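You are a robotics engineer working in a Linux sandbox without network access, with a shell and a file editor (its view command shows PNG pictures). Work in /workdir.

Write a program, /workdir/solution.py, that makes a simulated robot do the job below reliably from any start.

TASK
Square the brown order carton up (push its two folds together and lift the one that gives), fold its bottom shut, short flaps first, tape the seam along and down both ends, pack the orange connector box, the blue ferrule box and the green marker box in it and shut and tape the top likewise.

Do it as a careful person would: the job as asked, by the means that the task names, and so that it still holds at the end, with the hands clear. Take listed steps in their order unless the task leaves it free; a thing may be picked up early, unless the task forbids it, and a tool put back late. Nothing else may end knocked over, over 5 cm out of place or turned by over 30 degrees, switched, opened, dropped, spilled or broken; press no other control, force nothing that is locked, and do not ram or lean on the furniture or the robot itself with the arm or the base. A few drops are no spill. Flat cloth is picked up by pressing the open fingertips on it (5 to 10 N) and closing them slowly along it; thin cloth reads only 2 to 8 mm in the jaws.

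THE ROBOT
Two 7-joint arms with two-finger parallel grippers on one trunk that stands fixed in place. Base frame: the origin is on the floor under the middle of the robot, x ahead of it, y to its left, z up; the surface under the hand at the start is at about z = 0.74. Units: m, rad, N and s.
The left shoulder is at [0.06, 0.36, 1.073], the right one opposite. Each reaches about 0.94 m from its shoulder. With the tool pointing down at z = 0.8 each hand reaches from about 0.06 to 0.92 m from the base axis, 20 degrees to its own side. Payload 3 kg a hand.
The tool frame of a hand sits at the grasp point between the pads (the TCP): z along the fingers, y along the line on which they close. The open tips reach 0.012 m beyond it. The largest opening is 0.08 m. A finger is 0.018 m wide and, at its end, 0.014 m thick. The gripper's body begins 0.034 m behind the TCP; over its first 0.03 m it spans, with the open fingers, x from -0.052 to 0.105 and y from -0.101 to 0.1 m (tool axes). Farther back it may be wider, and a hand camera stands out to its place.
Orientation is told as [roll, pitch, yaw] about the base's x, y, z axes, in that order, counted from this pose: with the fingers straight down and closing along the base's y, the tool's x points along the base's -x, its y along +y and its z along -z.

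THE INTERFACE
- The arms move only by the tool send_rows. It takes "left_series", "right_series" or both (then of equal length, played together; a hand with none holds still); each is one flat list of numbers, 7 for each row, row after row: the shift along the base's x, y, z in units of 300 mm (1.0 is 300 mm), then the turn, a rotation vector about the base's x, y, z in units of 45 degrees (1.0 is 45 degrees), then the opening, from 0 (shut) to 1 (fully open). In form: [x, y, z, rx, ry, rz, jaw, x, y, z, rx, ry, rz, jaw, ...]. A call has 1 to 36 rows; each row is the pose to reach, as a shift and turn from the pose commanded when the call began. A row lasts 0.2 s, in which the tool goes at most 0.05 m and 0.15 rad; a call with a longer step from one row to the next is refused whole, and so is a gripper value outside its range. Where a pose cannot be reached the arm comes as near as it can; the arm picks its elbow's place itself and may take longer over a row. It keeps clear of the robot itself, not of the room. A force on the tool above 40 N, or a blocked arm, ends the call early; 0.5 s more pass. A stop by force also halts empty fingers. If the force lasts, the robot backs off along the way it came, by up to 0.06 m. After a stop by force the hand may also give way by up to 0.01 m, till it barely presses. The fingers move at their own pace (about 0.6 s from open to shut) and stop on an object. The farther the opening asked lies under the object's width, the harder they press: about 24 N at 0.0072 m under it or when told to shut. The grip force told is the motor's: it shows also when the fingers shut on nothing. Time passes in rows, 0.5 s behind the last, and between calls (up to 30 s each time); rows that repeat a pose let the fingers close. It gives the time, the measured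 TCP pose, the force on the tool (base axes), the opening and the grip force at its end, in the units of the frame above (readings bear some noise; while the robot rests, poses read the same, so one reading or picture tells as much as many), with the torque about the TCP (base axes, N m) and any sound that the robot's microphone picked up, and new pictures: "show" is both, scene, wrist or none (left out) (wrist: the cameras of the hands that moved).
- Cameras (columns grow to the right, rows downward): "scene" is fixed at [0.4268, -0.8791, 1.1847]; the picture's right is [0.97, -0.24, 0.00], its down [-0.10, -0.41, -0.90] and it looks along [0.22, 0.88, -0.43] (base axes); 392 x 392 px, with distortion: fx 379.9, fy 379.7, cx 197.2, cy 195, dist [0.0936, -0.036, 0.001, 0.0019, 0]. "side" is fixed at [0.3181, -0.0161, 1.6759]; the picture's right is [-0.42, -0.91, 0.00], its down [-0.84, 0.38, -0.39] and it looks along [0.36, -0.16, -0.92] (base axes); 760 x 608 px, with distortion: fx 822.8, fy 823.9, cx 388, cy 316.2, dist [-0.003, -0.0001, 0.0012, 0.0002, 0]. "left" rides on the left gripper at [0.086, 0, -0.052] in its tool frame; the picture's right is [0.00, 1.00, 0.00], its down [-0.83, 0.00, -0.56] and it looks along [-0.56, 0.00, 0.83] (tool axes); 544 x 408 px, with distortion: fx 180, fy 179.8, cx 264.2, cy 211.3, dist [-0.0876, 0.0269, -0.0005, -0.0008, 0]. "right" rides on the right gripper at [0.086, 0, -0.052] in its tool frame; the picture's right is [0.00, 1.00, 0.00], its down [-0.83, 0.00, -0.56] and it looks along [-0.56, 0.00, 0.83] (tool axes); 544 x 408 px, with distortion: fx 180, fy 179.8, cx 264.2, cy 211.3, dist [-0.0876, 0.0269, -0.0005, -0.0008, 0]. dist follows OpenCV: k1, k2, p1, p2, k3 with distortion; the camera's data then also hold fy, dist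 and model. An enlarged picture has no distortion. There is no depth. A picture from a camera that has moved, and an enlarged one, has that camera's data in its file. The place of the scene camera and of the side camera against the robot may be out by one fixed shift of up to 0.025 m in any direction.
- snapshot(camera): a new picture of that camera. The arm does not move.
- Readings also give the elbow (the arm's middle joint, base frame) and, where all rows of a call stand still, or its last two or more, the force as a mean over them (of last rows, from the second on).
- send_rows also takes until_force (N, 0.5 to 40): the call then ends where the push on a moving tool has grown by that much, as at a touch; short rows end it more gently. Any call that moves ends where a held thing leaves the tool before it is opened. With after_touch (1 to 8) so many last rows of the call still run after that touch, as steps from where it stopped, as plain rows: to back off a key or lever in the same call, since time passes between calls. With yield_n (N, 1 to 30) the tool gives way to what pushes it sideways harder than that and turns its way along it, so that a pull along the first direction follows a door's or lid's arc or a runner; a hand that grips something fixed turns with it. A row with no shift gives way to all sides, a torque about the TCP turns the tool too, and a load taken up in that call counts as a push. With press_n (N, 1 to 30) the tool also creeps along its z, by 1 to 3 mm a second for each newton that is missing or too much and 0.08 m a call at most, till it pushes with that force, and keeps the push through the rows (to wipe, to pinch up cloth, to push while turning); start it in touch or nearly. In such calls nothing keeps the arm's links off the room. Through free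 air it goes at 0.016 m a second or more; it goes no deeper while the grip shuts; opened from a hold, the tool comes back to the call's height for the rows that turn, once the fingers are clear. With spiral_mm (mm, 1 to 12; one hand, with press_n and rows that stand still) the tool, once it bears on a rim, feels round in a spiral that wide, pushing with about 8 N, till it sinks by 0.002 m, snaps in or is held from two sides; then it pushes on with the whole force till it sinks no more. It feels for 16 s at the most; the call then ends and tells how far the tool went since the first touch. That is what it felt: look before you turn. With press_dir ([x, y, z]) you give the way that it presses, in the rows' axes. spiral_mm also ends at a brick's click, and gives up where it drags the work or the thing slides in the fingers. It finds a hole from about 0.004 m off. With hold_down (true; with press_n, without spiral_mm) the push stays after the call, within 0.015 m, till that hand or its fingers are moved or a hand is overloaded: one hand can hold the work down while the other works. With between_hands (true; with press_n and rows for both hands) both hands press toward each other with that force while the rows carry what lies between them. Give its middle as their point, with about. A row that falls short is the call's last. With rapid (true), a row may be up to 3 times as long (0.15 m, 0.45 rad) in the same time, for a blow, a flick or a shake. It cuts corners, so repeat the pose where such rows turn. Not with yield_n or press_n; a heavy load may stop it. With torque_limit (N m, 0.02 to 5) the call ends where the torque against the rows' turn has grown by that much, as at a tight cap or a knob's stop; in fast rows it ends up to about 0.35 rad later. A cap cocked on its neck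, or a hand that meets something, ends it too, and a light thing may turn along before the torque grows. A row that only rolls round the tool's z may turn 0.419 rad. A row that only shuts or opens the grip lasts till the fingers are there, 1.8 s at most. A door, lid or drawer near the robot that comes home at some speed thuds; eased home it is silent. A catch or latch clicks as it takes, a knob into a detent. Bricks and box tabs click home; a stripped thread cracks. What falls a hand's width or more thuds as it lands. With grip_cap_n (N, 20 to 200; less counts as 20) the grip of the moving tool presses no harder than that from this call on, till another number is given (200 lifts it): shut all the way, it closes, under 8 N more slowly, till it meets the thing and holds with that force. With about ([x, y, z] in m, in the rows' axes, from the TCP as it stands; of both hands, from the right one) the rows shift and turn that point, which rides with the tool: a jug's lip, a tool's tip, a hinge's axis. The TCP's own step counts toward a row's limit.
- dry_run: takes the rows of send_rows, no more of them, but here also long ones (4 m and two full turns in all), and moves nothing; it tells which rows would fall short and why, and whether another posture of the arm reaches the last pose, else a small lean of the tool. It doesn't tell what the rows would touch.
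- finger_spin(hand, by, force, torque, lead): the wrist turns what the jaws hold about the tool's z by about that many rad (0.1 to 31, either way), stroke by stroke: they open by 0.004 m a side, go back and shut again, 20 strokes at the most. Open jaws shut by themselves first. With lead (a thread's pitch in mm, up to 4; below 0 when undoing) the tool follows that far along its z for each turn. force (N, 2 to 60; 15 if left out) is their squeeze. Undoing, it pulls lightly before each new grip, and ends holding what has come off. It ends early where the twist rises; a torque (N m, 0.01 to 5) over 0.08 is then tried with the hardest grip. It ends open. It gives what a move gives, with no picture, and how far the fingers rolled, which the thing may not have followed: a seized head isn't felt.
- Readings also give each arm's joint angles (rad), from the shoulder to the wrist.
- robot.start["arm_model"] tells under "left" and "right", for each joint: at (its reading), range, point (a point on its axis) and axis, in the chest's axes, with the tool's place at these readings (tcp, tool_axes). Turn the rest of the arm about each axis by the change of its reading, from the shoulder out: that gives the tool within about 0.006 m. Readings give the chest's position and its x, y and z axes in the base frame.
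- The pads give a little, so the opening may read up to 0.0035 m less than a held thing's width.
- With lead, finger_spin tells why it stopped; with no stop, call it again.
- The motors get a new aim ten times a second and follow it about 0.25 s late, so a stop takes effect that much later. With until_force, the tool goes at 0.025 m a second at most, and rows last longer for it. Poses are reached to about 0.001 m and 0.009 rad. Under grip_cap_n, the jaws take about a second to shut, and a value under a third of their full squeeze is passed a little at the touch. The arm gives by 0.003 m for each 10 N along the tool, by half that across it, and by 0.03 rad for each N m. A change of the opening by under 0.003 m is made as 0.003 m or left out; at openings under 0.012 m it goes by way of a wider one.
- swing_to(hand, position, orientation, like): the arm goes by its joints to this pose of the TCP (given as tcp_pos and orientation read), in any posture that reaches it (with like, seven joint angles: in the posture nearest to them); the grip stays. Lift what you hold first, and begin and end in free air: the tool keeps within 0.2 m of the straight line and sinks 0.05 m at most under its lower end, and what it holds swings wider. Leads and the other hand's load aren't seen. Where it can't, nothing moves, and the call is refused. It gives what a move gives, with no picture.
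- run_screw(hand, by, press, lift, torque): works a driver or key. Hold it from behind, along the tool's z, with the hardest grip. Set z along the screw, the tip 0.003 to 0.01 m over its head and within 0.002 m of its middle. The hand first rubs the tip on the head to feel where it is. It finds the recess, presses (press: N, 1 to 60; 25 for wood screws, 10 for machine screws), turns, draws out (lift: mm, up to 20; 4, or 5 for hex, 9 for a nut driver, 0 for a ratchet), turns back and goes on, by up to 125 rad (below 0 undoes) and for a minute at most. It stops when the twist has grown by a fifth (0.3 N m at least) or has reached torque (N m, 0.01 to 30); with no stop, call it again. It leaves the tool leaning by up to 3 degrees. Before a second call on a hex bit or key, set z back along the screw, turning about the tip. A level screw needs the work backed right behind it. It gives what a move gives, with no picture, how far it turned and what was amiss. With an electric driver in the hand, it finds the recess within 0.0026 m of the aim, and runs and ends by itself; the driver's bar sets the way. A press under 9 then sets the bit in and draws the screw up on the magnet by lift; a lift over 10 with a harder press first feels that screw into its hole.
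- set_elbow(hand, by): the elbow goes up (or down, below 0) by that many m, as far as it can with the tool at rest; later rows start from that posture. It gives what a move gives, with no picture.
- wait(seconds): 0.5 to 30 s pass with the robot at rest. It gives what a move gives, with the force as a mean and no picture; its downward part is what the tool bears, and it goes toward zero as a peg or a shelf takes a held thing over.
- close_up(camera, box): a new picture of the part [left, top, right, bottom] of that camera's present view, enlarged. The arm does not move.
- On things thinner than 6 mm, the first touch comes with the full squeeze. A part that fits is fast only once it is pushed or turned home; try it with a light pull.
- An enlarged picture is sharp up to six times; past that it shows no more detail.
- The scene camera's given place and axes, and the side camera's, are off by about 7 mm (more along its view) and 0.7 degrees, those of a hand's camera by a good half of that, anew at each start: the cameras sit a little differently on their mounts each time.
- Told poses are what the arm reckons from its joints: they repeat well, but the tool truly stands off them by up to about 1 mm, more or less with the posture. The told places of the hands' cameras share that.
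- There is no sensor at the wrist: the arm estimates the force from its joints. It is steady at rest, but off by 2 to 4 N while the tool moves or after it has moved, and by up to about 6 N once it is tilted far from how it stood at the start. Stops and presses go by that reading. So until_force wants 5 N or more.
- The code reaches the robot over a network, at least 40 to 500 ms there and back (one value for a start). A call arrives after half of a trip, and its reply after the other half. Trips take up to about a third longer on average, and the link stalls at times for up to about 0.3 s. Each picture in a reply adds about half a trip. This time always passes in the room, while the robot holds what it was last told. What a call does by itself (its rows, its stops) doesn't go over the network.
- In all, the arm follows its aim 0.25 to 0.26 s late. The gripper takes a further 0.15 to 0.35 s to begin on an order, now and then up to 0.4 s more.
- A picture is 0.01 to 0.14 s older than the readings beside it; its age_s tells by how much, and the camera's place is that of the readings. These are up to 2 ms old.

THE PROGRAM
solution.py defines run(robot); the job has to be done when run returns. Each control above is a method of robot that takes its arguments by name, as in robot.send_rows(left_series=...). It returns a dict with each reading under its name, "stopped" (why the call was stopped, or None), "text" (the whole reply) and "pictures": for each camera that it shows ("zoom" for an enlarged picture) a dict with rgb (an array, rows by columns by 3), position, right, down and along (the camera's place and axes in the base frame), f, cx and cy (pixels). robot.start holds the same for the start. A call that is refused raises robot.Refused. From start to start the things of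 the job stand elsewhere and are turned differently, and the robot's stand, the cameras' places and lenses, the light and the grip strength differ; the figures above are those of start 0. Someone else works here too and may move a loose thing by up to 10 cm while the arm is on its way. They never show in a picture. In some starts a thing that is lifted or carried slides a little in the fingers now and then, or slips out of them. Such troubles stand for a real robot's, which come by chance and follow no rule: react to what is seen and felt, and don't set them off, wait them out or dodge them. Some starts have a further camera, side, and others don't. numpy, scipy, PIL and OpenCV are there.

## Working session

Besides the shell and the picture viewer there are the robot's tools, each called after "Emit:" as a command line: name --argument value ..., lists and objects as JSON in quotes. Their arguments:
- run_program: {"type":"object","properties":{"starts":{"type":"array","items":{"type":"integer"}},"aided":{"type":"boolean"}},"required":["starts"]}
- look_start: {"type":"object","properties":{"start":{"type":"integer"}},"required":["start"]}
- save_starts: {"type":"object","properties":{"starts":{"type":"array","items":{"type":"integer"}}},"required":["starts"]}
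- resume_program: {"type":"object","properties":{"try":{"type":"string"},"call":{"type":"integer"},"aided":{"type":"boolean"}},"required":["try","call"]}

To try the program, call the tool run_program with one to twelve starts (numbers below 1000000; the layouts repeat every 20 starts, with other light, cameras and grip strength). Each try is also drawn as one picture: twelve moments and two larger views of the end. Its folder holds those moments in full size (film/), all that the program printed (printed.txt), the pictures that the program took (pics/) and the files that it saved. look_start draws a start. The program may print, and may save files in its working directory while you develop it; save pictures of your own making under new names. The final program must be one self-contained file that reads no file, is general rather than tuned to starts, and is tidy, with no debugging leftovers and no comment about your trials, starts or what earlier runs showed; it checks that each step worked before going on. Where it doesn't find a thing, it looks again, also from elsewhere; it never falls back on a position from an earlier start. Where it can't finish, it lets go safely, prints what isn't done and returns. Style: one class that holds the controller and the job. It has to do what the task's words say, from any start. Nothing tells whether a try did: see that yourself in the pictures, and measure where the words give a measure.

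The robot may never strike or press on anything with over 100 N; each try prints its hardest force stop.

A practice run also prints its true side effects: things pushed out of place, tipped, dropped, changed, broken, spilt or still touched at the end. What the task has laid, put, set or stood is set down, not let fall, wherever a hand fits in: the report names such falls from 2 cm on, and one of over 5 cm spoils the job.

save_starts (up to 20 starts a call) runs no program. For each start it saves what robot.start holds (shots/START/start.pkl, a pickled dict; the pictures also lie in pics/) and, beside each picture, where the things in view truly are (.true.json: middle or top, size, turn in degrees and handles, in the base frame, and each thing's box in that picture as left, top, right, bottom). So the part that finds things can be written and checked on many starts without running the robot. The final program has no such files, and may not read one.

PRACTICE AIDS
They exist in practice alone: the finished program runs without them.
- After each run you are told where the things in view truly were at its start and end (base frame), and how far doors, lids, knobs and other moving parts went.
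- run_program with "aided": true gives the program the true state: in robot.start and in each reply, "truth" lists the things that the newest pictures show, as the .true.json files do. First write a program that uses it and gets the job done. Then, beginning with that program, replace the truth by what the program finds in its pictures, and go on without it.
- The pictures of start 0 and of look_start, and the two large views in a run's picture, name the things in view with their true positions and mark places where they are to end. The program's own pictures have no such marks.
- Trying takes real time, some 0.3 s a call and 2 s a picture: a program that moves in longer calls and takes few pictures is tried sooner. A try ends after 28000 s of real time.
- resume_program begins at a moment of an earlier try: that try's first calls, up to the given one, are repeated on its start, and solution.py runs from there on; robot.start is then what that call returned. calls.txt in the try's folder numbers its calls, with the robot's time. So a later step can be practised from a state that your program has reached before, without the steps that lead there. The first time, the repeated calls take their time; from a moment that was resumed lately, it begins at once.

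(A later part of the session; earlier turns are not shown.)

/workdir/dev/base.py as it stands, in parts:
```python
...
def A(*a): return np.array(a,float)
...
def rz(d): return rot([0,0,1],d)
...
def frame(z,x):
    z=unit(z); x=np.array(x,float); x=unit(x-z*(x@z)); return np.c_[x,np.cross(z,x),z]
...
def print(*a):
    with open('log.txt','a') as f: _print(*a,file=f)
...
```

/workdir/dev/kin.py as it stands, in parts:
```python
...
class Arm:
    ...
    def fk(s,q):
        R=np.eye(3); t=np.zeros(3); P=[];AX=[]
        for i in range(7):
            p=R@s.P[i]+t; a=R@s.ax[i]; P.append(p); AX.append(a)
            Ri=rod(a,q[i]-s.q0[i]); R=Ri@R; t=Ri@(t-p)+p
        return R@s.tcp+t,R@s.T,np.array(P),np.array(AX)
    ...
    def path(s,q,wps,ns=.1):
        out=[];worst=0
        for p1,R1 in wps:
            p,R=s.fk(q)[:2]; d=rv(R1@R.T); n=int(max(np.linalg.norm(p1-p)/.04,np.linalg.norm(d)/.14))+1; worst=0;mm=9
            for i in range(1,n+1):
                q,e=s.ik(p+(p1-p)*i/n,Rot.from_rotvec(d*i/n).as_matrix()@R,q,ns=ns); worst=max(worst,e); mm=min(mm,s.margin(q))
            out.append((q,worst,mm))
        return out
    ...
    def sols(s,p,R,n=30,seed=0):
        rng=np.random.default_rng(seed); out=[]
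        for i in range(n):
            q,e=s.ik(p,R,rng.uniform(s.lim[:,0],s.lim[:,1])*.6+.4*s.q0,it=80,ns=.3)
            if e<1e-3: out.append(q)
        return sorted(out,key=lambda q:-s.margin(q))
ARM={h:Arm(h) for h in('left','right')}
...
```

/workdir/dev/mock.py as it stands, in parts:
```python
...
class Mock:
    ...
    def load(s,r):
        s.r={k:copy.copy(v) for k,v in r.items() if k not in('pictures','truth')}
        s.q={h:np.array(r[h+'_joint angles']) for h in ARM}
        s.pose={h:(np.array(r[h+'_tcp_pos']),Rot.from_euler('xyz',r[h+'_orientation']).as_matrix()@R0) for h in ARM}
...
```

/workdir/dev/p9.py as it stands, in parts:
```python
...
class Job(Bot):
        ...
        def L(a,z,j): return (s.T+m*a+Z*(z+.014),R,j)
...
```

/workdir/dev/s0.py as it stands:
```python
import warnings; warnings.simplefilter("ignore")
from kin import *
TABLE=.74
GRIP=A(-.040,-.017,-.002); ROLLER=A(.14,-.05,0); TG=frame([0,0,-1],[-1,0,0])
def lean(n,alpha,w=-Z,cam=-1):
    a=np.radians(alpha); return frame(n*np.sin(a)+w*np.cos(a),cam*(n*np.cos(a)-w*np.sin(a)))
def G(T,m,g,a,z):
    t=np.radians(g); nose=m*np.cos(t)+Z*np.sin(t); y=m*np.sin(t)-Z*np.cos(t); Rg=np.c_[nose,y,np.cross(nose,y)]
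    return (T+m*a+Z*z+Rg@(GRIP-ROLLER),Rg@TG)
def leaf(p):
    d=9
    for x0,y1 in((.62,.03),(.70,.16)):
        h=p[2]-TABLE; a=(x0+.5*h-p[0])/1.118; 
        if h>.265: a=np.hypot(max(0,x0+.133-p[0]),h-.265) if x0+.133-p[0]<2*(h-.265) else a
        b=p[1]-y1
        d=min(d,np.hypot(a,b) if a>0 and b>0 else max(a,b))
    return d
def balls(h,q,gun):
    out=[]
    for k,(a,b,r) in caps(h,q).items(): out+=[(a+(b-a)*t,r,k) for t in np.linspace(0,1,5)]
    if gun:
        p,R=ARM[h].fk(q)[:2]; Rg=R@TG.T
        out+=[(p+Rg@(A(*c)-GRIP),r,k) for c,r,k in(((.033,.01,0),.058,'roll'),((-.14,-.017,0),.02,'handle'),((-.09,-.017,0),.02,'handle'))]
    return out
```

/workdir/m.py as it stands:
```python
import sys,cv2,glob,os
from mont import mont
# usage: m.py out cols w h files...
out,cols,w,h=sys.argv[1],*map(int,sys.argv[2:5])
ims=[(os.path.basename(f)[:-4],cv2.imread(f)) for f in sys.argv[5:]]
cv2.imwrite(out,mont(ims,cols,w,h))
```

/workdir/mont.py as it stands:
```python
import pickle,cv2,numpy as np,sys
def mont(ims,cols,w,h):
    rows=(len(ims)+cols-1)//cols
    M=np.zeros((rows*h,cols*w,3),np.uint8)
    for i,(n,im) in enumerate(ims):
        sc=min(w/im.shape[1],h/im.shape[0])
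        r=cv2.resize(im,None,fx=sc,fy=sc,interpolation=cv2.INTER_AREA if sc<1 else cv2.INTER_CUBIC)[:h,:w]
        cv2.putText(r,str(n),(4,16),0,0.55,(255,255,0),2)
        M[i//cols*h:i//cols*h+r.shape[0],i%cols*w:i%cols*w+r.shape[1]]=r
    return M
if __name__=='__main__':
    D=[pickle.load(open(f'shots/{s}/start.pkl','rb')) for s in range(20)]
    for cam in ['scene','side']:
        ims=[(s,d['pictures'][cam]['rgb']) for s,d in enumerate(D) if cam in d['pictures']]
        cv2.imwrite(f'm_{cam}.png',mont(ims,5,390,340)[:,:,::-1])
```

```bash
cd /workdir; ls runs; ls runs/036_start32 runs/033_start12 runs/031_start12| head -100; S=32 M='s/x/x/' ./lgs 200 60; cat shots/1/pics/*side*.true.json | python -c "
import json,sys
d=json.load(sys.stdin)
for k,v in d.items():
    if k!='things': print(k,v)
for t in d['things']:
    if 'gun' in t['name'] or 'inside' in t['name']: print(t)"
```

```text
002_start16
003_start12
004_start17
005_start15
006_start18
007_start18
008_start18
009_start18
010_start18
011_start18
012_start18
013_start18
014_start18
015_start18
016_start18
017_start12
017_start32
017_start52
018_start12
018_start32
018_start52
019_start12
019_start32
020_start18
021_start18
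022_start11
022_start12
022_start15
022_start38
022_start4
022_start6
023_start12
024_start12
025_start12
026_start12
027_start12
028_start12
029_start12
030_start12
031_start12
032_start12
033_start12
034_start32
034_start38
035_start32
035_start38
036_start32
runs/031_start12:
a0.pkl
a0.png
a1.pkl
a1.png
a2.pkl
a2.png
b0.pkl
b0.png
b1.pkl
b1.png
b2.pkl
b2.png
b3.pkl
b3.png
c1.pkl
c1.png
calls.txt
d0.pkl
d0.png
d125.pkl
d125.png
d15.pkl
d15.png
d150.pkl
d150.png
d45.pkl
d45.png
d90.pkl
d90.png
e0.pkl
e0.png
f0.pkl
f0.png
f1.pkl
f1.png
film
film.png
g0.pkl
g0.png
g1.pkl
g1.png
g2.pkl
g2.png
h0.pkl
h0.png
h1.pkl
h1.png
i0.pkl
i0.png
i1.pkl
i1.png
i2.pkl
i2.png
j0.pkl
j0.png
j1.pkl
j1.png
j2.pkl
j2.png
j2s.pkl
j2s.png
log.txt
o130.pkl
o130.png
o150.pkl
o150.png
o160.pkl
o160.png
o168.pkl
o168.png
o175.pkl
o175.png
pics
printed.txt
r.pkl
r.png
r125.pkl
r125.png
r150.pkl
r150.png
r2.pkl
r2.png
r45.pkl
r45.png
r90.pkl
r90.png
rep
solution.py

runs/033_start12:
a0.pkl
a0.png
a1.pkl
a1.png
a2.pkl
a2.png
b0.pkl
b0.png
b1.pkl
/workdir/runs/036_start32
======== live from here 60
h0 #60 l p[0.4172 0.0695 0.9382] e[-0.3 -1.4 4.2] F[-0.8 1.8 10.4] M[-0.06 0.16 -0.1] w0.0470 g0 | r p[0.5001 -0.2998 1.0503] e[0.1 0.2 0.3] F[0.6 0.2 -0.2] M[0.08 0.07 0.17] 
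 kbf=90 ktf=1 fbf=90 ftf=1 lbf=90 lw=88 rbf=90 [0.502 0.153 0.871] ['blue tape gun']
gun #64 r p[0.5257 -0.5308 0.7668] e[0.3 -0. -0.2] F[-0.6 1.1 0.2] M[-0.09 0.06 0.28] w0.0219 g26 
(-75, -0.119, -0.06) rot-1.3 #69 r p[0.6978 0.0706 1.0333] e[1.8 -1. 1.1] F[5.8 1.9 -4.8] M[0.26 -0.84 0.25] w0.0221 g25 
(-75, -0.12, -0.035) rot-0.9 #70 r p[0.6983 0.0712 1.0577] e[1.3 -0.4 0.5] F[3. 2.4 -7.7] M[0.5 -0.73 -0.04] w0.0221 g25 
(-75, -0.115, -0.06) rot-1.2 #72 r p[0.6935 0.0706 1.0329] e[1.5 -1. 0.7] F[5.6 2.2 -4.9] M[0.35 -0.81 0.16] w0.0227 g25 
(-75, -0.12, -0.035) rot-0.1 #73 r p[0.6976 0.0717 1.0572] e[0.6 0.1 0.] F[2.4 4. -6.7] M[0.39 -0.18 0.33] w0.0227 g25 
(-75, -0.109, -0.06) rot-1.2 #75 r p[0.6879 0.0705 1.0325] e[1.9 -1.2 0.3] F[5.7 1.3 -6.] M[0.42 -0.88 0.15] w0.0232 g26 
(-75, -0.12, -0.035) rot-0.1 #76 r p[0.6976 0.0716 1.0569] e[0.6 -0. -0.3] F[0.9 1.6 -6.2] M[0.46 -0.2 0.13] w0.0227 g25 
(-75, -0.102, -0.06) rot-1.4 #78 r p[0.6811 0.0712 1.0328] e[2.1 -0.5 0.6] F[6.2 1.9 -5.8] M[0.33 -0.8 0.25] w0.0240 g25 
(-75, -0.12, -0.035) rot-0.1 #79 r p[0.6974 0.0719 1.0572] e[0.4 0.3 0.] F[1.8 1.6 -6.2] M[0.47 -0.37 0.15] w0.0227 g25 
(-70, -0.104, 0.0105) rot-1.4 #81 r p[0.6995 0.0701 1.1041] e[4.1 -1.5 9.] F[10.9 1.3 5.6] M[0.63 -0.74 0.14] w0.0232 g25 ['heard: rip']
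(-70, -0.07, 0.0105) rot-1.6 #82 r p[0.664 0.0706 1.0965] e[2.6 -1.2 1.4] F[8.4 1.8 -6.3] M[0.5 -1.12 0.34] w0.0278 g25 ['heard: rip']
(-70, -0.01, 0.0105) rot-3.0 #83 r p[0.6056 0.0708 1.0968] e[4.2 -1.2 1.7] F[12.4 2.7 -5.] M[0.35 -1.99 0.29] w0.0362 g25 ['heard: rip']
left #85 l p[0.4976 0.1447 0.9321] e[0.1 -0.8 0.1] F[-0.2 -0.1 -1.] M[0.04 0.14 0.02] w0.0000 g20 
(-70, 0.105, 0.0105) rot0.2 #86 r p[0.4865 0.0731 1.0948] e[0. 0.6 -0.3] F[1.5 1.8 -5.8] M[0.24 -0.12 0.15] w0.0219 g25 
(-155, 0.127, -0.008) rot0.3 #88 r p[0.2176 0.0741 1.0229] e[-0.1 0.3 0.2] F[1.3 1.9 -5.4] M[0.35 0.4 0.28] w0.0219 g25 
(-155, 0.122, -0.06) rot-1.3 #89 r p[0.2253 0.0767 0.9809] e[2.6 3. 10.2] F[-0.7 3.6 25.1] M[0.13 -0.55 -0.21] w0.0235 g25 
(-130, 0.123, -0.06) rot0.0 #90 r p[0.2822 0.0736 1.0248] e[0.7 0.1 -0.4] F[-0.9 2.5 -6.5] M[0.4 0.09 0.03] w0.0219 g25 
cut False
back #95 r p[0.5258 -0.5305 0.7691] e[0.4 0.3 0.1] F[-0.1 0.1 1.1] M[-0.1 -0.13 0.24] w0.0219 g25 
 k0 kbf=90 ktf=1 fbf=90 lbf=90 lw=88 rbf=90 rtf=2 [[0.146, 0.08, 0.757], [0.31, 0.089, 0.91], [0.228, 0.166, 0.834]]
 k1 kbf=90 ktf=1 fbf=90 lbf=90 lw=88 rbf=90 rtf=2 [[0.146, 0.08, 0.757], [0.31, 0.089, 0.91], [0.228, 0.166, 0.834]]
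{'name': 'blue tape gun', 'centre': [0.586, -0.493, 0.769], 'size': [0.307, 0.125, 0.058], 'yaw': 18.0, 'tilt': 0, 'foot_top_z': [0.74, 0.798], 'handles': [[0.503, -0.538, 0.769]], 'n': 103}
 REACH ['left hand out of reach, approached as far as the arm can: row 8 (row 8: joint 2, 4 at its end (1 is at the shoulder); short by 0.01 m and 0.017 rad)']
 REACH ['left hand out of reach, approached as far as the arm can: row 1 (row 1: joint 2, 4 at its end (1 is at the shoulder); short by 0.01 m and 0.122 rad)']
 REACH ['left hand out of reach, approached as far as the arm can: row 1 (row 1: joint 2, 4 at its end (1 is at the shoulder); short by 0.004 m and 0.035 rad)']
Traceback for p in ps],**kw)
 ~~~~~^^^^^^^^^^^^^^^^^^^^^^^^^^^^^^^^^^^^^^^^^^^^
 File "solution.py", line 75, in go2
 return s.rows({'left':s.interp('left',L,step,astep),'right':s.interp('right',Rr,step,astep)},**kw)
 ~~~~~~^^^^^^^^^^^^^^^^^^^^^^^^^^^^^^^^^^^^^^^^^^^^^^^^^^^^^^^^^^^^^^^^^^^^^^^^^^^^^^^^^^^^^
 File "solution.py", line 58, in rows
 r=s.take(s.r.send_rows(**a,**kw)); s.n+=1
 ~~~~~~~~~~~~~^^^^^^^^^^
 File "solution.py", line 356, in call
 if isinstance(r,tuple): raise s.Refused(r[1])
 ^^^^^^^^^^^^^^^^^^^^^
Refused: row 1 steps farther than a row can; nothing moved

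time_s 0.0
{'name': 'brown order carton inside', 'top': [0.406, -0.218, 0.823], 'size': [0.208, 0.148], 'yaw': -78.0}
```

```bash
cd /workdir; ls runs/033_start12/*.png runs/032_start12/*.png runs/030_start12/*.png | tr '\n' ' '; python3 m.py v.png 3 600 450 runs/033_start12/h0.png runs/031_start12/g0.png runs/031_start12/g1.png runs/031_start12/g2.png runs/031_start12/h1.png runs/031_start12/i0.png runs/031_start12/i1.png runs/031_start12/j1.png runs/031_start12/j2.png
```

```text
runs/030_start12/a0.png runs/030_start12/a1.png runs/030_start12/a2.png runs/030_start12/abort.png runs/030_start12/b0.png runs/030_start12/b1.png runs/030_start12/b2.png runs/030_start12/b3.png runs/030_start12/c1.png runs/030_start12/d0.png runs/030_start12/d125.png runs/030_start12/d15.png runs/030_start12/d150.png runs/030_start12/d45.png runs/030_start12/d90.png runs/030_start12/e0.png runs/030_start12/f0.png runs/030_start12/f1.png runs/030_start12/film.png runs/030_start12/h0.png runs/030_start12/o130.png runs/030_start12/o150.png runs/030_start12/o160.png runs/030_start12/o168.png runs/030_start12/o175.png runs/030_start12/r.png runs/030_start12/r125.png runs/030_start12/r150.png runs/030_start12/r2.png runs/030_start12/r45.png runs/030_start12/r90.png runs/032_start12/a0.png runs/032_start12/a1.png runs/032_start12/a2.png runs/032_start12/b0.png runs/032_start12/b1.png runs/032_start12/b2.png runs/032_start12/b3.png runs/032_start12/c1.png runs/032_start12/d0.png runs/032_start12/d125.png runs/032_start12/d15.png runs/032_start12/d150.png runs/032_start12/d45.png runs/032_start12/d90.png runs/032_start12/e0.png runs/032_start12/f0.png runs/032_start12/f1.png runs/032_start12/film.png runs/032_start12/h0.png runs/032_start12/o130.png runs/032_start12/o150.png runs/032_start12/o160.png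 runs/032_start12/o168.png runs/032_start12/o175.png runs/032_start12/r.png runs/032_start12/r125.png runs/032_start12/r150.png runs/032_start12/r2.png runs/032_start12/r45.png runs/032_start12/r90.png runs/033_start12/a0.png runs/033_start12/a1.png runs/033_start12/a2.png runs/033_start12/b0.png runs/033_start12/b1.png runs/033_start12/b2.png runs/033_start12/b3.png runs/033_start12/c1.png runs/033_start12/d0.png runs/033_start12/d125.png runs/033_start12/d15.png runs/033_start12/d150.png runs/033_start12/d45.png runs/033_start12/d90.png runs/033_start12/e0.png runs/033_start12/f0.png runs/033_start12/f1.png runs/033_start12/film.png runs/033_start12/g0.png runs/033_start12/g1.png runs/033_start12/h0.png runs/033_start12/o130.png runs/033_start12/o150.png runs/033_start12/o160.png runs/033_start12/o168.png runs/033_start12/o175.png runs/033_start12/r.png runs/033_start12/r125.png runs/033_start12/r150.png runs/033_start12/r2.png runs/033_start12/r45.png runs/033_start12/r90.png 
```

View /workdir/v.png

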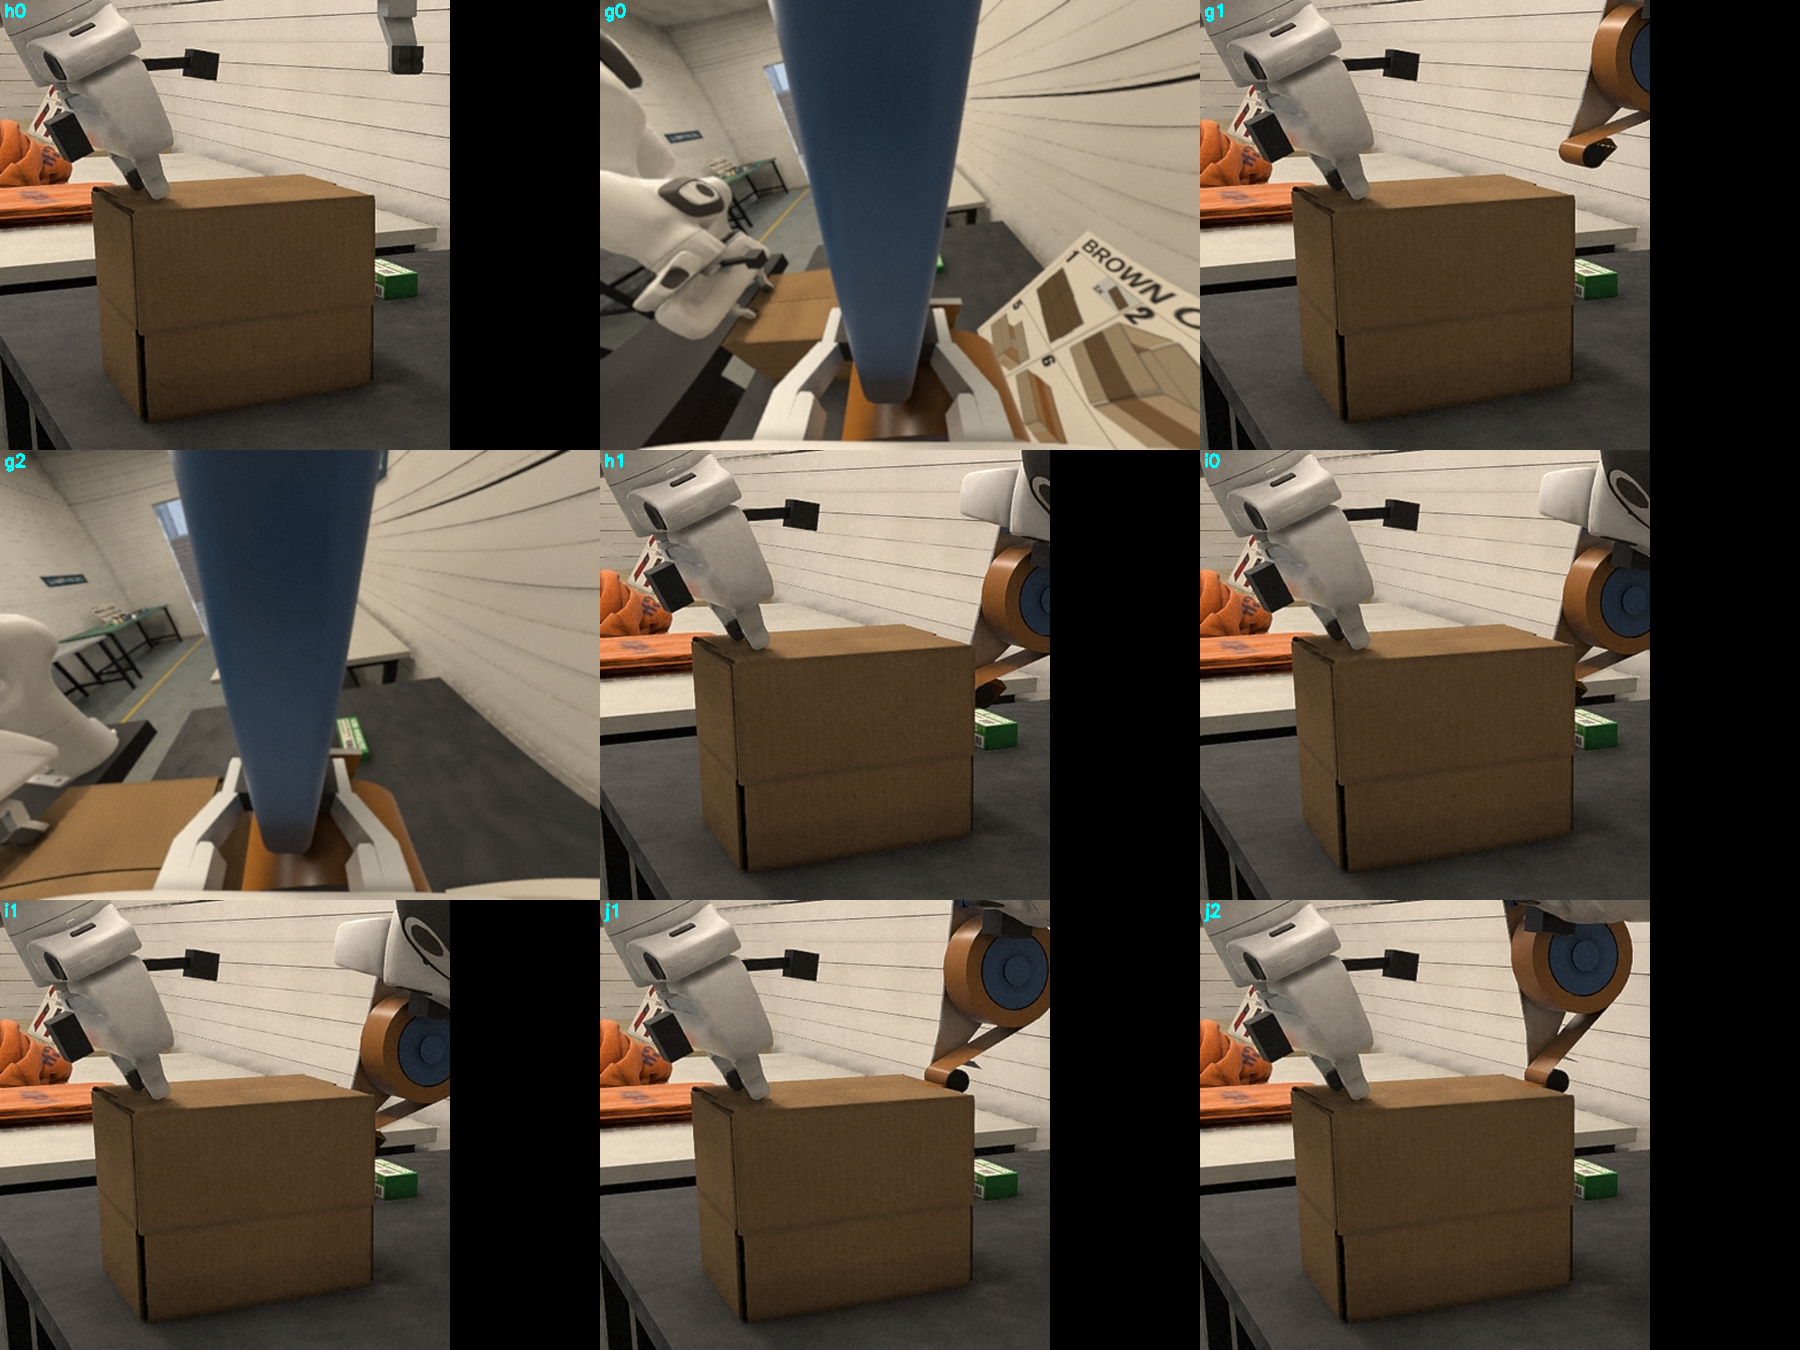

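```bash
cd /workdir; cat dev/s2.py; python - <<'E'
import sys; sys.path.insert(0,'dev')
from kin import *
a=ARM['right']; print(a.q0); print(a.P); print(a.ax); print(a.tcp,a.T); print(a.lim)
import json,glob
for n in range(20):
  for f in glob.glob('/workdir/shots/%d/pics/*.true.json'%n):
    for t in json.load(open(f))['things']:
        if 'leaf' in t['name'] or 'card' in t['name'] or 'instr' in t['name']: print(n,t); break
E
```

```text
from s0 import *
print(ARM['right'].lim.T)
for psi,cx,cy in((90,.48,-.08),(90,.52,-.08),(90,.52,-.15),(80,.49,-.08),(70,.48,-.05)):
    m=rz(-psi)@A(-1,0,0); n=np.cross(m,Z); T=A(cx,cy,TABLE+.184)
    for top in(.184,.107):
        T[2]=TABLE+top
        way=[G(T,m,-35,-.135,-.05),G(T,m,-35,-.125,-.02),G(T,m,-60,-.11,.02),G(T,m,-65,0,.01),G(T,m,-65,.10,.01),G(T,m,-110,.10,.01),G(T,m,-150,.11,.01),G(T,m,-150,.125,-.055),G(T,m,-130,.125,-.055)]
        best=[]
        for q in ARM['right'].sols(*way[0],n=14)[:8]:
            out=ARM['right'].path(q,way,ns=.3)
            best.append((min(o[2] for o in out)-10*max(o[1] for o in out),q,out))
        if not best: print(psi,cx,cy,top,'none'); continue
        sc,q,out=max(best,key=lambda b:b[0])
        lc=min((leaf(p)-r,k) for o in out for p,r,k in balls('right',o[0],1)); tb=min((p[2]-r-TABLE,k) for o in out for p,r,k in balls('right',o[0],1))
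        print(psi,cx,cy,top,'score %.2f leaf %.3f %s tb %.3f %s'%(sc,*lc,*tb),np.round([o[2] for o in out],2)); print('     ',out[0][0].round(2),out[3][0].round(2),out[7][0].round(2))
[-0.0021 -0.4655  0.0824  2.6112  0.0438  0.9947  0.0483]
[[ 0.06   -0.36    1.073 ]
 [ 0.06   -0.36    1.073 ]
 [-0.0819 -0.3597  1.3554]
 [-0.0084 -0.3531  1.3923]
 [ 0.358  -0.332   1.2524]
 [ 0.358  -0.332   1.2524]
 [ 0.446  -0.3279  1.1454]]
[[ 0.      0.      1.    ]
 [ 0.0021  1.      0.    ]
 [-0.4489  0.0009  0.8936]
 [-0.0713  0.9968 -0.0369]
 [ 0.8379  0.0398 -0.5444]
 [-0.0476  0.9989 -0.0002]
 [ 0.0005 -0.0002 -1.    ]]
[ 0.446  -0.3279  1.0454] [[-1.      0.0007  0.0005]
 [ 0.0007  1.     -0.0002]
 [-0.0005 -0.0002 -1.    ]]
[[-2.8623  2.8623]
 [-1.7279  1.7279]
 [-2.8623  2.8623]
 [ 0.1047  3.0369]
 [-2.8623  2.8623]
 [-0.576   3.1241]
 [-3.6477  2.0769]]
3 {'name': 'carton leaflet', 'centre': [0.786, -0.177, 0.873], 'size': [0.42, 0.193, 0.265], 'yaw': -101.0, 'tilt': 0, 'foot_top_z': [0.74, 1.005], 'box': [5, 514, 436, 636]}
3 {'name': 'carton leaflet', 'centre': [0.786, -0.177, 0.873], 'size': [0.42, 0.193, 0.265], 'yaw': -101.0, 'tilt': 0, 'foot_top_z': [0.74, 1.005], 'box': [183, -5, 370, 98]}
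3 {'name': 'carton leaflet', 'centre': [0.786, -0.177, 0.873], 'size': [0.42, 0.193, 0.265], 'yaw': -101.0, 'tilt': 0, 'foot_top_z': [0.74, 1.005], 'box': [146, 171, 379, 336]}
3 {'name': 'carton leaflet', 'centre': [0.786, -0.177, 0.873], 'size': [0.42, 0.193, 0.265], 'yaw': -101.0, 'tilt': 0, 'foot_top_z': [0.74, 1.005], 'box': [-117, 218, 186, 403]}
5 {'name': 'carton leaflet', 'centre': [0.921, -0.108, 0.873], 'size': [0.42, 0.193, 0.265], 'yaw': -92.0, 'tilt': 0, 'foot_top_z': [0.74, 1.005], 'box': [72, -3, 421, 271]}
5 {'name': 'carton leaflet', 'centre': [0.921, -0.108, 0.873], 'size': [0.42, 0.193, 0.265], 'yaw': -92.0, 'tilt': 0, 'foot_top_z': [0.74, 1.005], 'box': [-1, 101, 134, 255]}
5 {'name': 'carton leaflet', 'centre': [0.921, -0.108, 0.873], 'size': [0.42, 0.193, 0.265], 'yaw': -92.0, 'tilt': 0, 'foot_top_z': [0.74, 1.005], 'box': [209, 232, 444, 345]}
5 {'name': 'carton leaflet', 'centre': [0.921, -0.108, 0.873], 'size': [0.42, 0.193, 0.265], 'yaw': -92.0, 'tilt': 0, 'foot_top_z': [0.74, 1.005], 'box': [-1, 239, 231, 360]}
6 {'name': 'carton leaflet', 'centre': [0.925, -0.11, 0.873], 'size': [0.42, 0.193, 0.265], 'yaw': -93.0, 'tilt': 0, 'foot_top_z': [0.74, 1.005], 'box': [126, 55, 415, 328]}
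6 {'name': 'carton leaflet', 'centre': [0.925, -0.11, 0.873], 'size': [0.42, 0.193, 0.265], 'yaw': -93.0, 'tilt': 0, 'foot_top_z': [0.74, 1.005], 'box': [0, -6, 183, 181]}
6 {'name': 'carton leaflet', 'centre': [0.925, -0.11, 0.873], 'size': [0.42, 0.193, 0.265], 'yaw': -93.0, 'tilt': 0, 'foot_top_z': [0.74, 1.005], 'box': [184, 207, 399, 358]}
6 {'name': 'carton leaflet', 'centre': [0.925, -0.11, 0.873], 'size': [0.42, 0.193, 0.265], 'yaw': -93.0, 'tilt': 0, 'foot_top_z': [0.74, 1.005], 'box': [-122, 245, 200, 416]}
9 {'name': 'carton leaflet', 'centre': [0.777, -0.247, 0.873], 'size': [0.42, 0.193, 0.265], 'yaw': -83.0, 'tilt': 0, 'foot_top_z': [0.74, 1.005], 'box': [217, -3, 563, 188]}
9 {'name': 'carton leaflet', 'centre': [0.777, -0.247, 0.873], 'size': [0.42, 0.193, 0.265], 'yaw': -83.0, 'tilt': 0, 'foot_top_z': [0.74, 1.005], 'box': [246, 116, 397, 277]}
9 {'name': 'carton leaflet', 'centre': [0.777, -0.247, 0.873], 'size': [0.42, 0.193, 0.265], 'yaw': -83.0, 'tilt': 0, 'foot_top_z': [0.74, 1.005], 'box': [228, 217, 478, 356]}
9 {'name': 'carton leaflet', 'centre': [0.777, -0.247, 0.873], 'size': [0.42, 0.193, 0.265], 'yaw': -83.0, 'tilt': 0, 'foot_top_z': [0.74, 1.005], 'box': [56, 232, 243, 361]}
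10 {'name': 'carton leaflet', 'centre': [0.857, -0.126, 0.873], 'size': [0.42, 0.193, 0.265], 'yaw': -85.0, 'tilt': 0, 'foot_top_z': [0.74, 1.005], 'box': [161, -3, 498, 230]}
10 {'name': 'carton leaflet', 'centre': [0.857, -0.126, 0.873], 'size': [0.42, 0.193, 0.265], 'yaw': -85.0, 'tilt': 0, 'foot_top_z': [0.74, 1.005], 'box': [241, 124, 396, 267]}
10 {'name': 'carton leaflet', 'centre': [0.857, -0.126, 0.873], 'size': [0.42, 0.193, 0.265], 'yaw': -85.0, 'tilt': 0, 'foot_top_z': [0.74, 1.005], 'box': [223, 241, 407, 387]}
10 {'name': 'carton leaflet', 'centre': [0.857, -0.126, 0.873], 'size': [0.42, 0.193, 0.265], 'yaw': -85.0, 'tilt': 0, 'foot_top_z': [0.74, 1.005], 'box': [-42, 220, 238, 365]}
13 {'name': 'carton leaflet', 'centre': [0.823, -0.071, 0.873], 'size': [0.42, 0.193, 0.265], 'yaw': -95.0, 'tilt': 0, 'foot_top_z': [0.74, 1.005], 'box': [13, -3, 401, 215]}
13 {'name': 'carton leaflet', 'centre': [0.823, -0.071, 0.873], 'size': [0.42, 0.193, 0.265], 'yaw': -95.0, 'tilt': 0, 'foot_top_z': [0.74, 1.005], 'box': [40, 85, 187, 214]}
13 {'name': 'carton leaflet', 'centre': [0.823, -0.071, 0.873], 'size': [0.42, 0.193, 0.265], 'yaw': -95.0, 'tilt': 0, 'foot_top_z': [0.74, 1.005], 'box': [146, 175, 405, 352]}
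13 {'name': 'carton leaflet', 'centre': [0.823, -0.071, 0.873], 'size': [0.42, 0.193, 0.265], 'yaw': -95.0, 'tilt': 0, 'foot_top_z': [0.74, 1.005], 'box': [-106, 199, 182, 373]}
16 {'name': 'carton leaflet', 'centre': [0.799, -0.28, 0.873], 'size': [0.42, 0.193, 0.265], 'yaw': -90.0, 'tilt': 0, 'foot_top_z': [0.74, 1.005], 'box': [258, -3, 534, 228]}
16 {'name': 'carton leaflet', 'centre': [0.799, -0.28, 0.873], 'size': [0.42, 0.193, 0.265], 'yaw': -90.0, 'tilt': 0, 'foot_top_z': [0.74, 1.005], 'box': [63, 92, 188, 216]}
16 {'name': 'carton leaflet', 'centre': [0.799, -0.28, 0.873], 'size': [0.42, 0.193, 0.265], 'yaw': -90.0, 'tilt': 0, 'foot_top_z': [0.74, 1.005], 'box': [189, 233, 406, 338]}
16 {'name': 'carton leaflet', 'centre': [0.799, -0.28, 0.873], 'size': [0.42, 0.193, 0.265], 'yaw': -90.0, 'tilt': 0, 'foot_top_z': [0.74, 1.005], 'box': [-95, 162, 176, 332]}
17 {'name': 'carton leaflet', 'centre': [0.723, -0.205, 0.873], 'size': [0.42, 0.193, 0.265], 'yaw': -90.0, 'tilt': 0, 'foot_top_z': [0.74, 1.005], 'box': [-12, 151, 245, 507]}
17 {'name': 'carton leaflet', 'centre': [0.723, -0.205, 0.873], 'size': [0.42, 0.193, 0.265], 'yaw': -90.0, 'tilt': 0, 'foot_top_z': [0.74, 1.005], 'box': [83, 61, 246, 224]}
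17 {'name': 'carton leaflet', 'centre': [0.723, -0.205, 0.873], 'size': [0.42, 0.193, 0.265], 'yaw': -90.0, 'tilt': 0, 'foot_top_z': [0.74, 1.005], 'box': [159, 205, 378, 339]}
17 {'name': 'carton leaflet', 'centre': [0.723, -0.205, 0.873], 'size': [0.42, 0.193, 0.265], 'yaw': -90.0, 'tilt': 0, 'foot_top_z': [0.74, 1.005], 'box': [-94, 148, 174, 329]}
```

```bash
cd /workdir/dev; cat > s3.py <<'E'
from s0 import *
import itertools, multiprocessing as mp
LEAF={17:(.723,-.205,-90),9:(.777,-.247,-83),3:(.786,-.177,-101),16:(.8,-.28,-90),13:(.823,-.071,-95),10:(.857,-.126,-85)}
def leafd(P,L):
    Q=(P-A(L[0],L[1],TABLE))@rz(L[2]+90); x=np.abs(Q[:,0]); h=Q[:,2]
    t=np.clip(((x-.096)*-.096+h*.265)/(.096**2+.265**2),0,1); d=np.hypot(x-(.096-.096*t),h-.265*t)
    ins=(x<.096-.362*h); d=np.where(ins,-d,d); b=np.abs(Q[:,1])-.21
    return np.where((d>0)&(b>0),np.hypot(d,b),np.maximum(d,b))
GRIP=A(-.039,-.017,0)
def TGf(phi,flip): return frame([np.sin(np.radians(phi)),0,-np.cos(np.radians(phi))],[1 if flip else -1,0,0])
def GG(T,m,g,a,z,tg):
    t=np.radians(g); nose=m*np.cos(t)+Z*np.sin(t); y=m*np.sin(t)-Z*np.cos(t); Rg=np.c_[nose,y,np.cross(nose,y)]
    return (T+m*a+Z*z+Rg@(GRIP-ROLLER),Rg@tg)
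def spheres(h,q,tg):
    p,R,P,AX=ARM[h].fk(q); T=lambda *a:p+R@A(*a); Rg=R@tg.T; g=lambda *a:p+Rg@(A(*a)-GRIP)
    S=[(P[3]+(P[4]-P[3])*t,.065) for t in(0,.3,.6)]+[(P[4],.06),(P[4]+AX[5]*.07,.055),(P[4]-AX[5]*.07,.055),(T(0,0,-.26),.05),(T(0,0,-.2),.05),(T(0,0,-.14),.046)]
    S+=[(T(0,y,-.07),.036) for y in(-.072,-.03,.03,.072)]+[(T(.1,0,-.062),.018),(g(.033,.01,0),.058),(g(-.14,-.017,0),.02),(g(-.1,-.017,0),.02)]
    return np.array([s[0] for s in S]),np.array([s[1] for s in S])
NM=['elb','f1','f2','wr','wr+','wr-','l7a','l7b','fl']+['body']*4+['cam','roll','tail','hand']
def robotd(P,h):
    o=1 if h=='right' else -1
    d1=np.hypot(P[:,0]+.05,P[:,1])-.025
    d2=np.hypot(P[:,0]-.06,P[:,1]-.36*o)-.12
    d3=np.hypot(np.hypot(P[:,0]-.06,P[:,1]+.36*o),np.maximum(0,P[:,2]-1.12))-.09; d3[:3]=9
    return np.minimum(np.minimum(d1,d2),d3)
def ev(a):
    psi,cx,cy,phi,flip,g1,top=a
    m=rz(psi)@A(0,1,0); tg=TGf(phi,flip); T=A(cx,cy,TABLE+top)
    way=[GG(T,m,*k,tg) for k in((g1,-.14,-.045),(g1,-.13,.02),(-65,0,.012),(-65,.1,.012),(-110,.125,.011),(-143,.125,-.008),(-143,.123,-.05),(-128,.14,-.05))]
    best=None; seen=[]
    for q in ARM['right'].sols(*way[3],n=8):
        if any(np.abs(q-o).max()<.7 for o in seen) or abs(q[1])>1.4: continue
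        seen.append(q)
        out=ARM['right'].path(q,way[2::-1],ns=.3)[::-1]+ARM['right'].path(q,way[3:],ns=.3)
        mg=min(o[2] for o in out)-10*max(o[1] for o in out)
        if best is None or mg>best[0]: best=(mg,out)
    if best is None: return a,None
    mg,out=best; S=[spheres('right',o[0],tg) for o in out]; P=np.vstack([s[0] for s in S]); r=np.concatenate([s[1] for s in S]); n=len(NM)
    lc={k:(lambda d:(d.min(),NM[d.argmin()%n]))(leafd(P,L)-r) for k,L in LEAF.items()}
    rb=min((lambda d:(d.min(),NM[d.argmin()]))(robotd(s[0],'right')-s[1]) for s in S)
    return a,(mg,lc,rb,(P[:,2]-r).min()-TABLE,[o[0] for o in out])
if __name__=='__main__':
    G_=[(psi,cx,cy,phi,flip,-60,.108) for psi in(0,25,50,70,90) for cx in(.42,.47,.52) for cy in(0,.08,.16,.24) for phi,flip in((20,0),(25,1))]
    with mp.Pool(2) as p: res=p.map(ev,G_)
    pickle.dump(res,open('s3.pkl','wb'))
    for a,r in res:
        if r and r[0]>.0: print(a[:5],'mg %.2f'%r[0],' '.join('%d:%.0f%s'%(k,v[0]*1000,v[1]) for k,v in r[1].items() if k in(17,3,13)),'rob %.0f%s'%(r[2][0]*1000,r[2][1]),'tb %.0f'%(r[3]*1000))
E
time python s3.py
```

```text
(0, 0.42, 0.08, 20, 0) mg 0.08 17:179roll 3:234roll 13:264roll rob -54l7a tb 68
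(0, 0.47, 0.08, 20, 0) mg 0.14 17:132roll 3:188roll 13:217roll rob -4l7a tb 68
(0, 0.52, 0.08, 20, 0) mg 0.06 17:85roll 3:142roll 13:171roll rob 46l7a tb 68
(25, 0.42, 0, 20, 0) mg 0.01 17:82roll 3:129roll 13:163roll rob 1wr- tb 68
(50, 0.42, 0, 20, 0) mg 0.00 17:3roll 3:62roll 13:89roll rob -51f2 tb 68
(50, 0.42, 0, 25, 1) mg 0.07 17:3roll 3:62body 13:89roll rob -62f2 tb 68
(50, 0.42, 0.08, 20, 0) mg 0.02 17:3roll 3:77roll 13:95roll rob -63f2 tb 68
(50, 0.42, 0.08, 25, 1) mg 0.07 17:3roll 3:76body 13:95roll rob -45f2 tb 68
(50, 0.42, 0.24, 20, 0) mg 0.01 17:22body 3:106roll 13:108roll rob -100l7b tb 68
(50, 0.47, 0, 20, 0) mg 0.08 17:-44roll 3:16roll 13:42roll rob 39f2 tb 68
(50, 0.47, 0, 25, 1) mg 0.07 17:-44roll 3:16body 13:42roll rob -82f2 tb 68
(50, 0.47, 0.08, 25, 1) mg 0.09 17:-44roll 3:30body 13:49roll rob -53wr+ tb 68
(50, 0.47, 0.16, 20, 0) mg 0.03 17:-44roll 3:45roll 13:55roll rob -114wr+ tb 68
(50, 0.47, 0.16, 25, 1) mg 0.01 17:-44roll 3:44body 13:55roll rob -134wr+ tb 68
(50, 0.47, 0.24, 20, 0) mg 0.04 17:-25body 3:60body 13:62roll rob -80l7b tb 68
(50, 0.52, 0.08, 20, 0) mg 0.15 17:-91roll 3:-16roll 13:2roll rob 63cam tb 68
(50, 0.52, 0.08, 25, 1) mg 0.06 17:-91roll 3:-16body 13:2roll rob -83f1 tb 68
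(50, 0.52, 0.16, 25, 1) mg 0.05 17:-61roll 3:-2body 13:8roll rob -114wr+ tb 68
(50, 0.52, 0.24, 20, 0) mg 0.10 17:-54body 3:14body 13:15roll rob -52l7a tb 68
(70, 0.42, 0.08, 25, 1) mg 0.03 17:-52body 3:21body 13:40body rob -23wr- tb 68
(70, 0.42, 0.16, 25, 1) mg 0.03 17:-52body 3:35body 13:46body rob -68f2 tb 68
(70, 0.42, 0.24, 20, 0) mg 0.01 17:23body 3:52body 13:54body rob -96cam tb 68
(70, 0.42, 0.24, 25, 1) mg 0.05 17:24fl 3:51body 13:53body rob -88tail tb 68
(70, 0.47, 0.16, 25, 1) mg 0.02 17:-43body 3:-11body 13:-1body rob -74f2 tb 68
(70, 0.47, 0.24, 25, 1) mg 0.07 17:-19fl 3:10body 13:6body rob -60wr+ tb 68
(70, 0.52, 0.16, 25, 1) mg 0.00 17:-33cam 3:-57body 13:-47body rob -48f2 tb 68
(70, 0.52, 0.24, 25, 1) mg 0.06 17:-30l7b 3:-3body 13:-41body rob -88f1 tb 68
(90, 0.47, 0, 20, 0) mg 0.00 17:-63roll 3:-58body 13:-43body rob 7l7a tb 68
(90, 0.52, 0, 20, 0) mg 0.02 17:-63roll 3:-55roll 13:-51l7b rob 42l7a tb 68
real	0m23.299s
user	0m44.130s
sys	0m0.084s
```

```bash
cd /workdir/dev; cat > s4.py <<'E'
from s3 import *
G_=[(psi,cx,cy,phi,flip,-45,top) for psi in(-15,0,15) for cx in(.50,.56) for cy in(-.1,0,.08,.16) for phi,flip in((20,0),(28,1)) for top in(.108,.184)]
with mp.Pool(2) as p: res=p.map(ev,G_)
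for a,r in res:
    if r and r[0]>-.05: print(a,'mg %.2f'%r[0],' '.join('%d:%.0f%s'%(k,v[0]*1000,v[1]) for k,v in r[1].items() if k in(17,)),'rob %.0f%s'%(r[2][0]*1000,r[2][1]),r[4][0].round(1),r[4][3].round(1),r[4][6].round(1))
E
python s4.py
```

```text
(-15, 0.5, 0, 20, 0, -45, 0.108) mg 0.01 17:127roll rob -0l7a [-0.8 -0.5  1.4  3.  -2.6  0.9  1.1] [ 0.4  0.1  0.5  2.4 -1.8  1.  -0.2] [ 0.9  1.2  0.4  0.9 -1.7  1.7 -2. ]
(-15, 0.5, 0, 20, 0, -45, 0.184) mg 0.01 17:152roll rob -0l7a [-0.3 -0.7  0.8  3.  -2.7  0.6  1.1] [ 0.2 -0.1  0.6  2.4 -1.7  0.9 -0.4] [ 0.9  1.1  0.5  1.  -1.8  1.8 -2.1]
(-15, 0.56, 0, 20, 0, -45, 0.108) mg 0.02 17:70roll rob 51l7a [ 1.3 -0.  -1.1  2.9 -2.8  1.1  0.7] [ 1.5  0.2 -0.7  2.2 -1.8  0.8 -0.2] [ 1.3  1.5 -0.9  0.5 -0.5  1.4 -2.3]
(-15, 0.56, 0, 20, 0, -45, 0.184) mg 0.08 17:96roll rob 51l7a [ 0.4 -0.3 -0.1  2.9 -2.8  0.8  0.6] [ 0.5  0.   0.3  2.2 -1.8  0.9 -0.4] [ 1.   1.3  0.3  0.6 -1.6  1.6 -2.3]
(0, 0.5, -0.1, 20, 0, -45, 0.184) mg 0.03 17:120roll rob 71l7a [ 1.  -1.7 -1.9  2.7 -2.8  0.4 -1.3] [ 0.1 -0.4  0.5  2.6 -2.3  0.4 -0. ] [ 0.4  0.6  0.8  1.9 -1.8  1.6 -1.8]
(0, 0.56, -0.1, 20, 0, -45, 0.184) mg 0.03 17:64roll rob 100elb [ 1.2 -1.7 -1.8  2.6 -2.8  0.4 -1.3] [ 1.6 -0.4 -1.1  2.5 -2.3  0.7 -0.4] [ 1.6  0.7 -0.7  1.8 -1.3  0.9 -1.9]
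(15, 0.5, -0.1, 20, 0, -45, 0.108) mg 0.02 17:31roll rob 72elb [ 1.3 -1.7 -2.   2.3 -2.7  0.1 -1.5] [ 1.7 -0.5 -1.3  2.7 -2.8  0.7 -0.2] [ 1.9  0.6 -0.8  2.1 -1.5  0.9 -1.5]
(15, 0.5, -0.1, 20, 0, -45, 0.184) mg 0.05 17:57roll rob 77l7a [ 1.4 -1.5 -1.8  2.4 -2.7  0.1 -1.3] [ 1.5 -0.6 -1.   2.6 -2.6  0.6 -0.5] [ 1.6  0.3 -0.5  2.1 -1.6  1.  -1.7]
(15, 0.5, 0, 20, 0, -45, 0.184) mg 0.04 17:57roll rob -3l7a [ 1.5 -1.6 -1.8  2.5 -2.8  0.4 -1.2] [ 0.7 -0.1  0.   2.4 -2.5  0.4 -0.1] [ 1.   0.5  0.3  1.8 -1.7  1.3 -1.8]
(15, 0.56, -0.1, 20, 0, -45, 0.184) mg 0.09 17:1roll rob 96elb [ 1.5 -1.5 -1.8  2.2 -2.7  0.1 -1.3] [ 1.8 -0.7 -1.3  2.4 -2.6  0.6 -0.6] [ 1.9  0.5 -0.9  2.  -1.6  0.8 -1.7]
(15, 0.56, 0, 20, 0, -45, 0.184) mg 0.03 17:1roll rob 33elb [ 1.7 -1.6 -1.7  2.3 -2.8  0.3 -1.1] [ 2.  -0.  -1.3  2.2 -2.6  0.4 -0. ] [ 1.9  0.9 -1.   1.7 -1.1  0.7 -1.9]
(15, 0.56, 0.08, 20, 0, -45, 0.184) mg 0.00 17:1roll rob 15l7a [-1.3  1.7  1.4  2.3 -2.9  0.5 -1.2] [-0.5  0.4  1.3  2.1 -2.3  0.6 -0.5] [ 0.7  1.   0.8  1.4 -2.1  1.5 -2.1]
```

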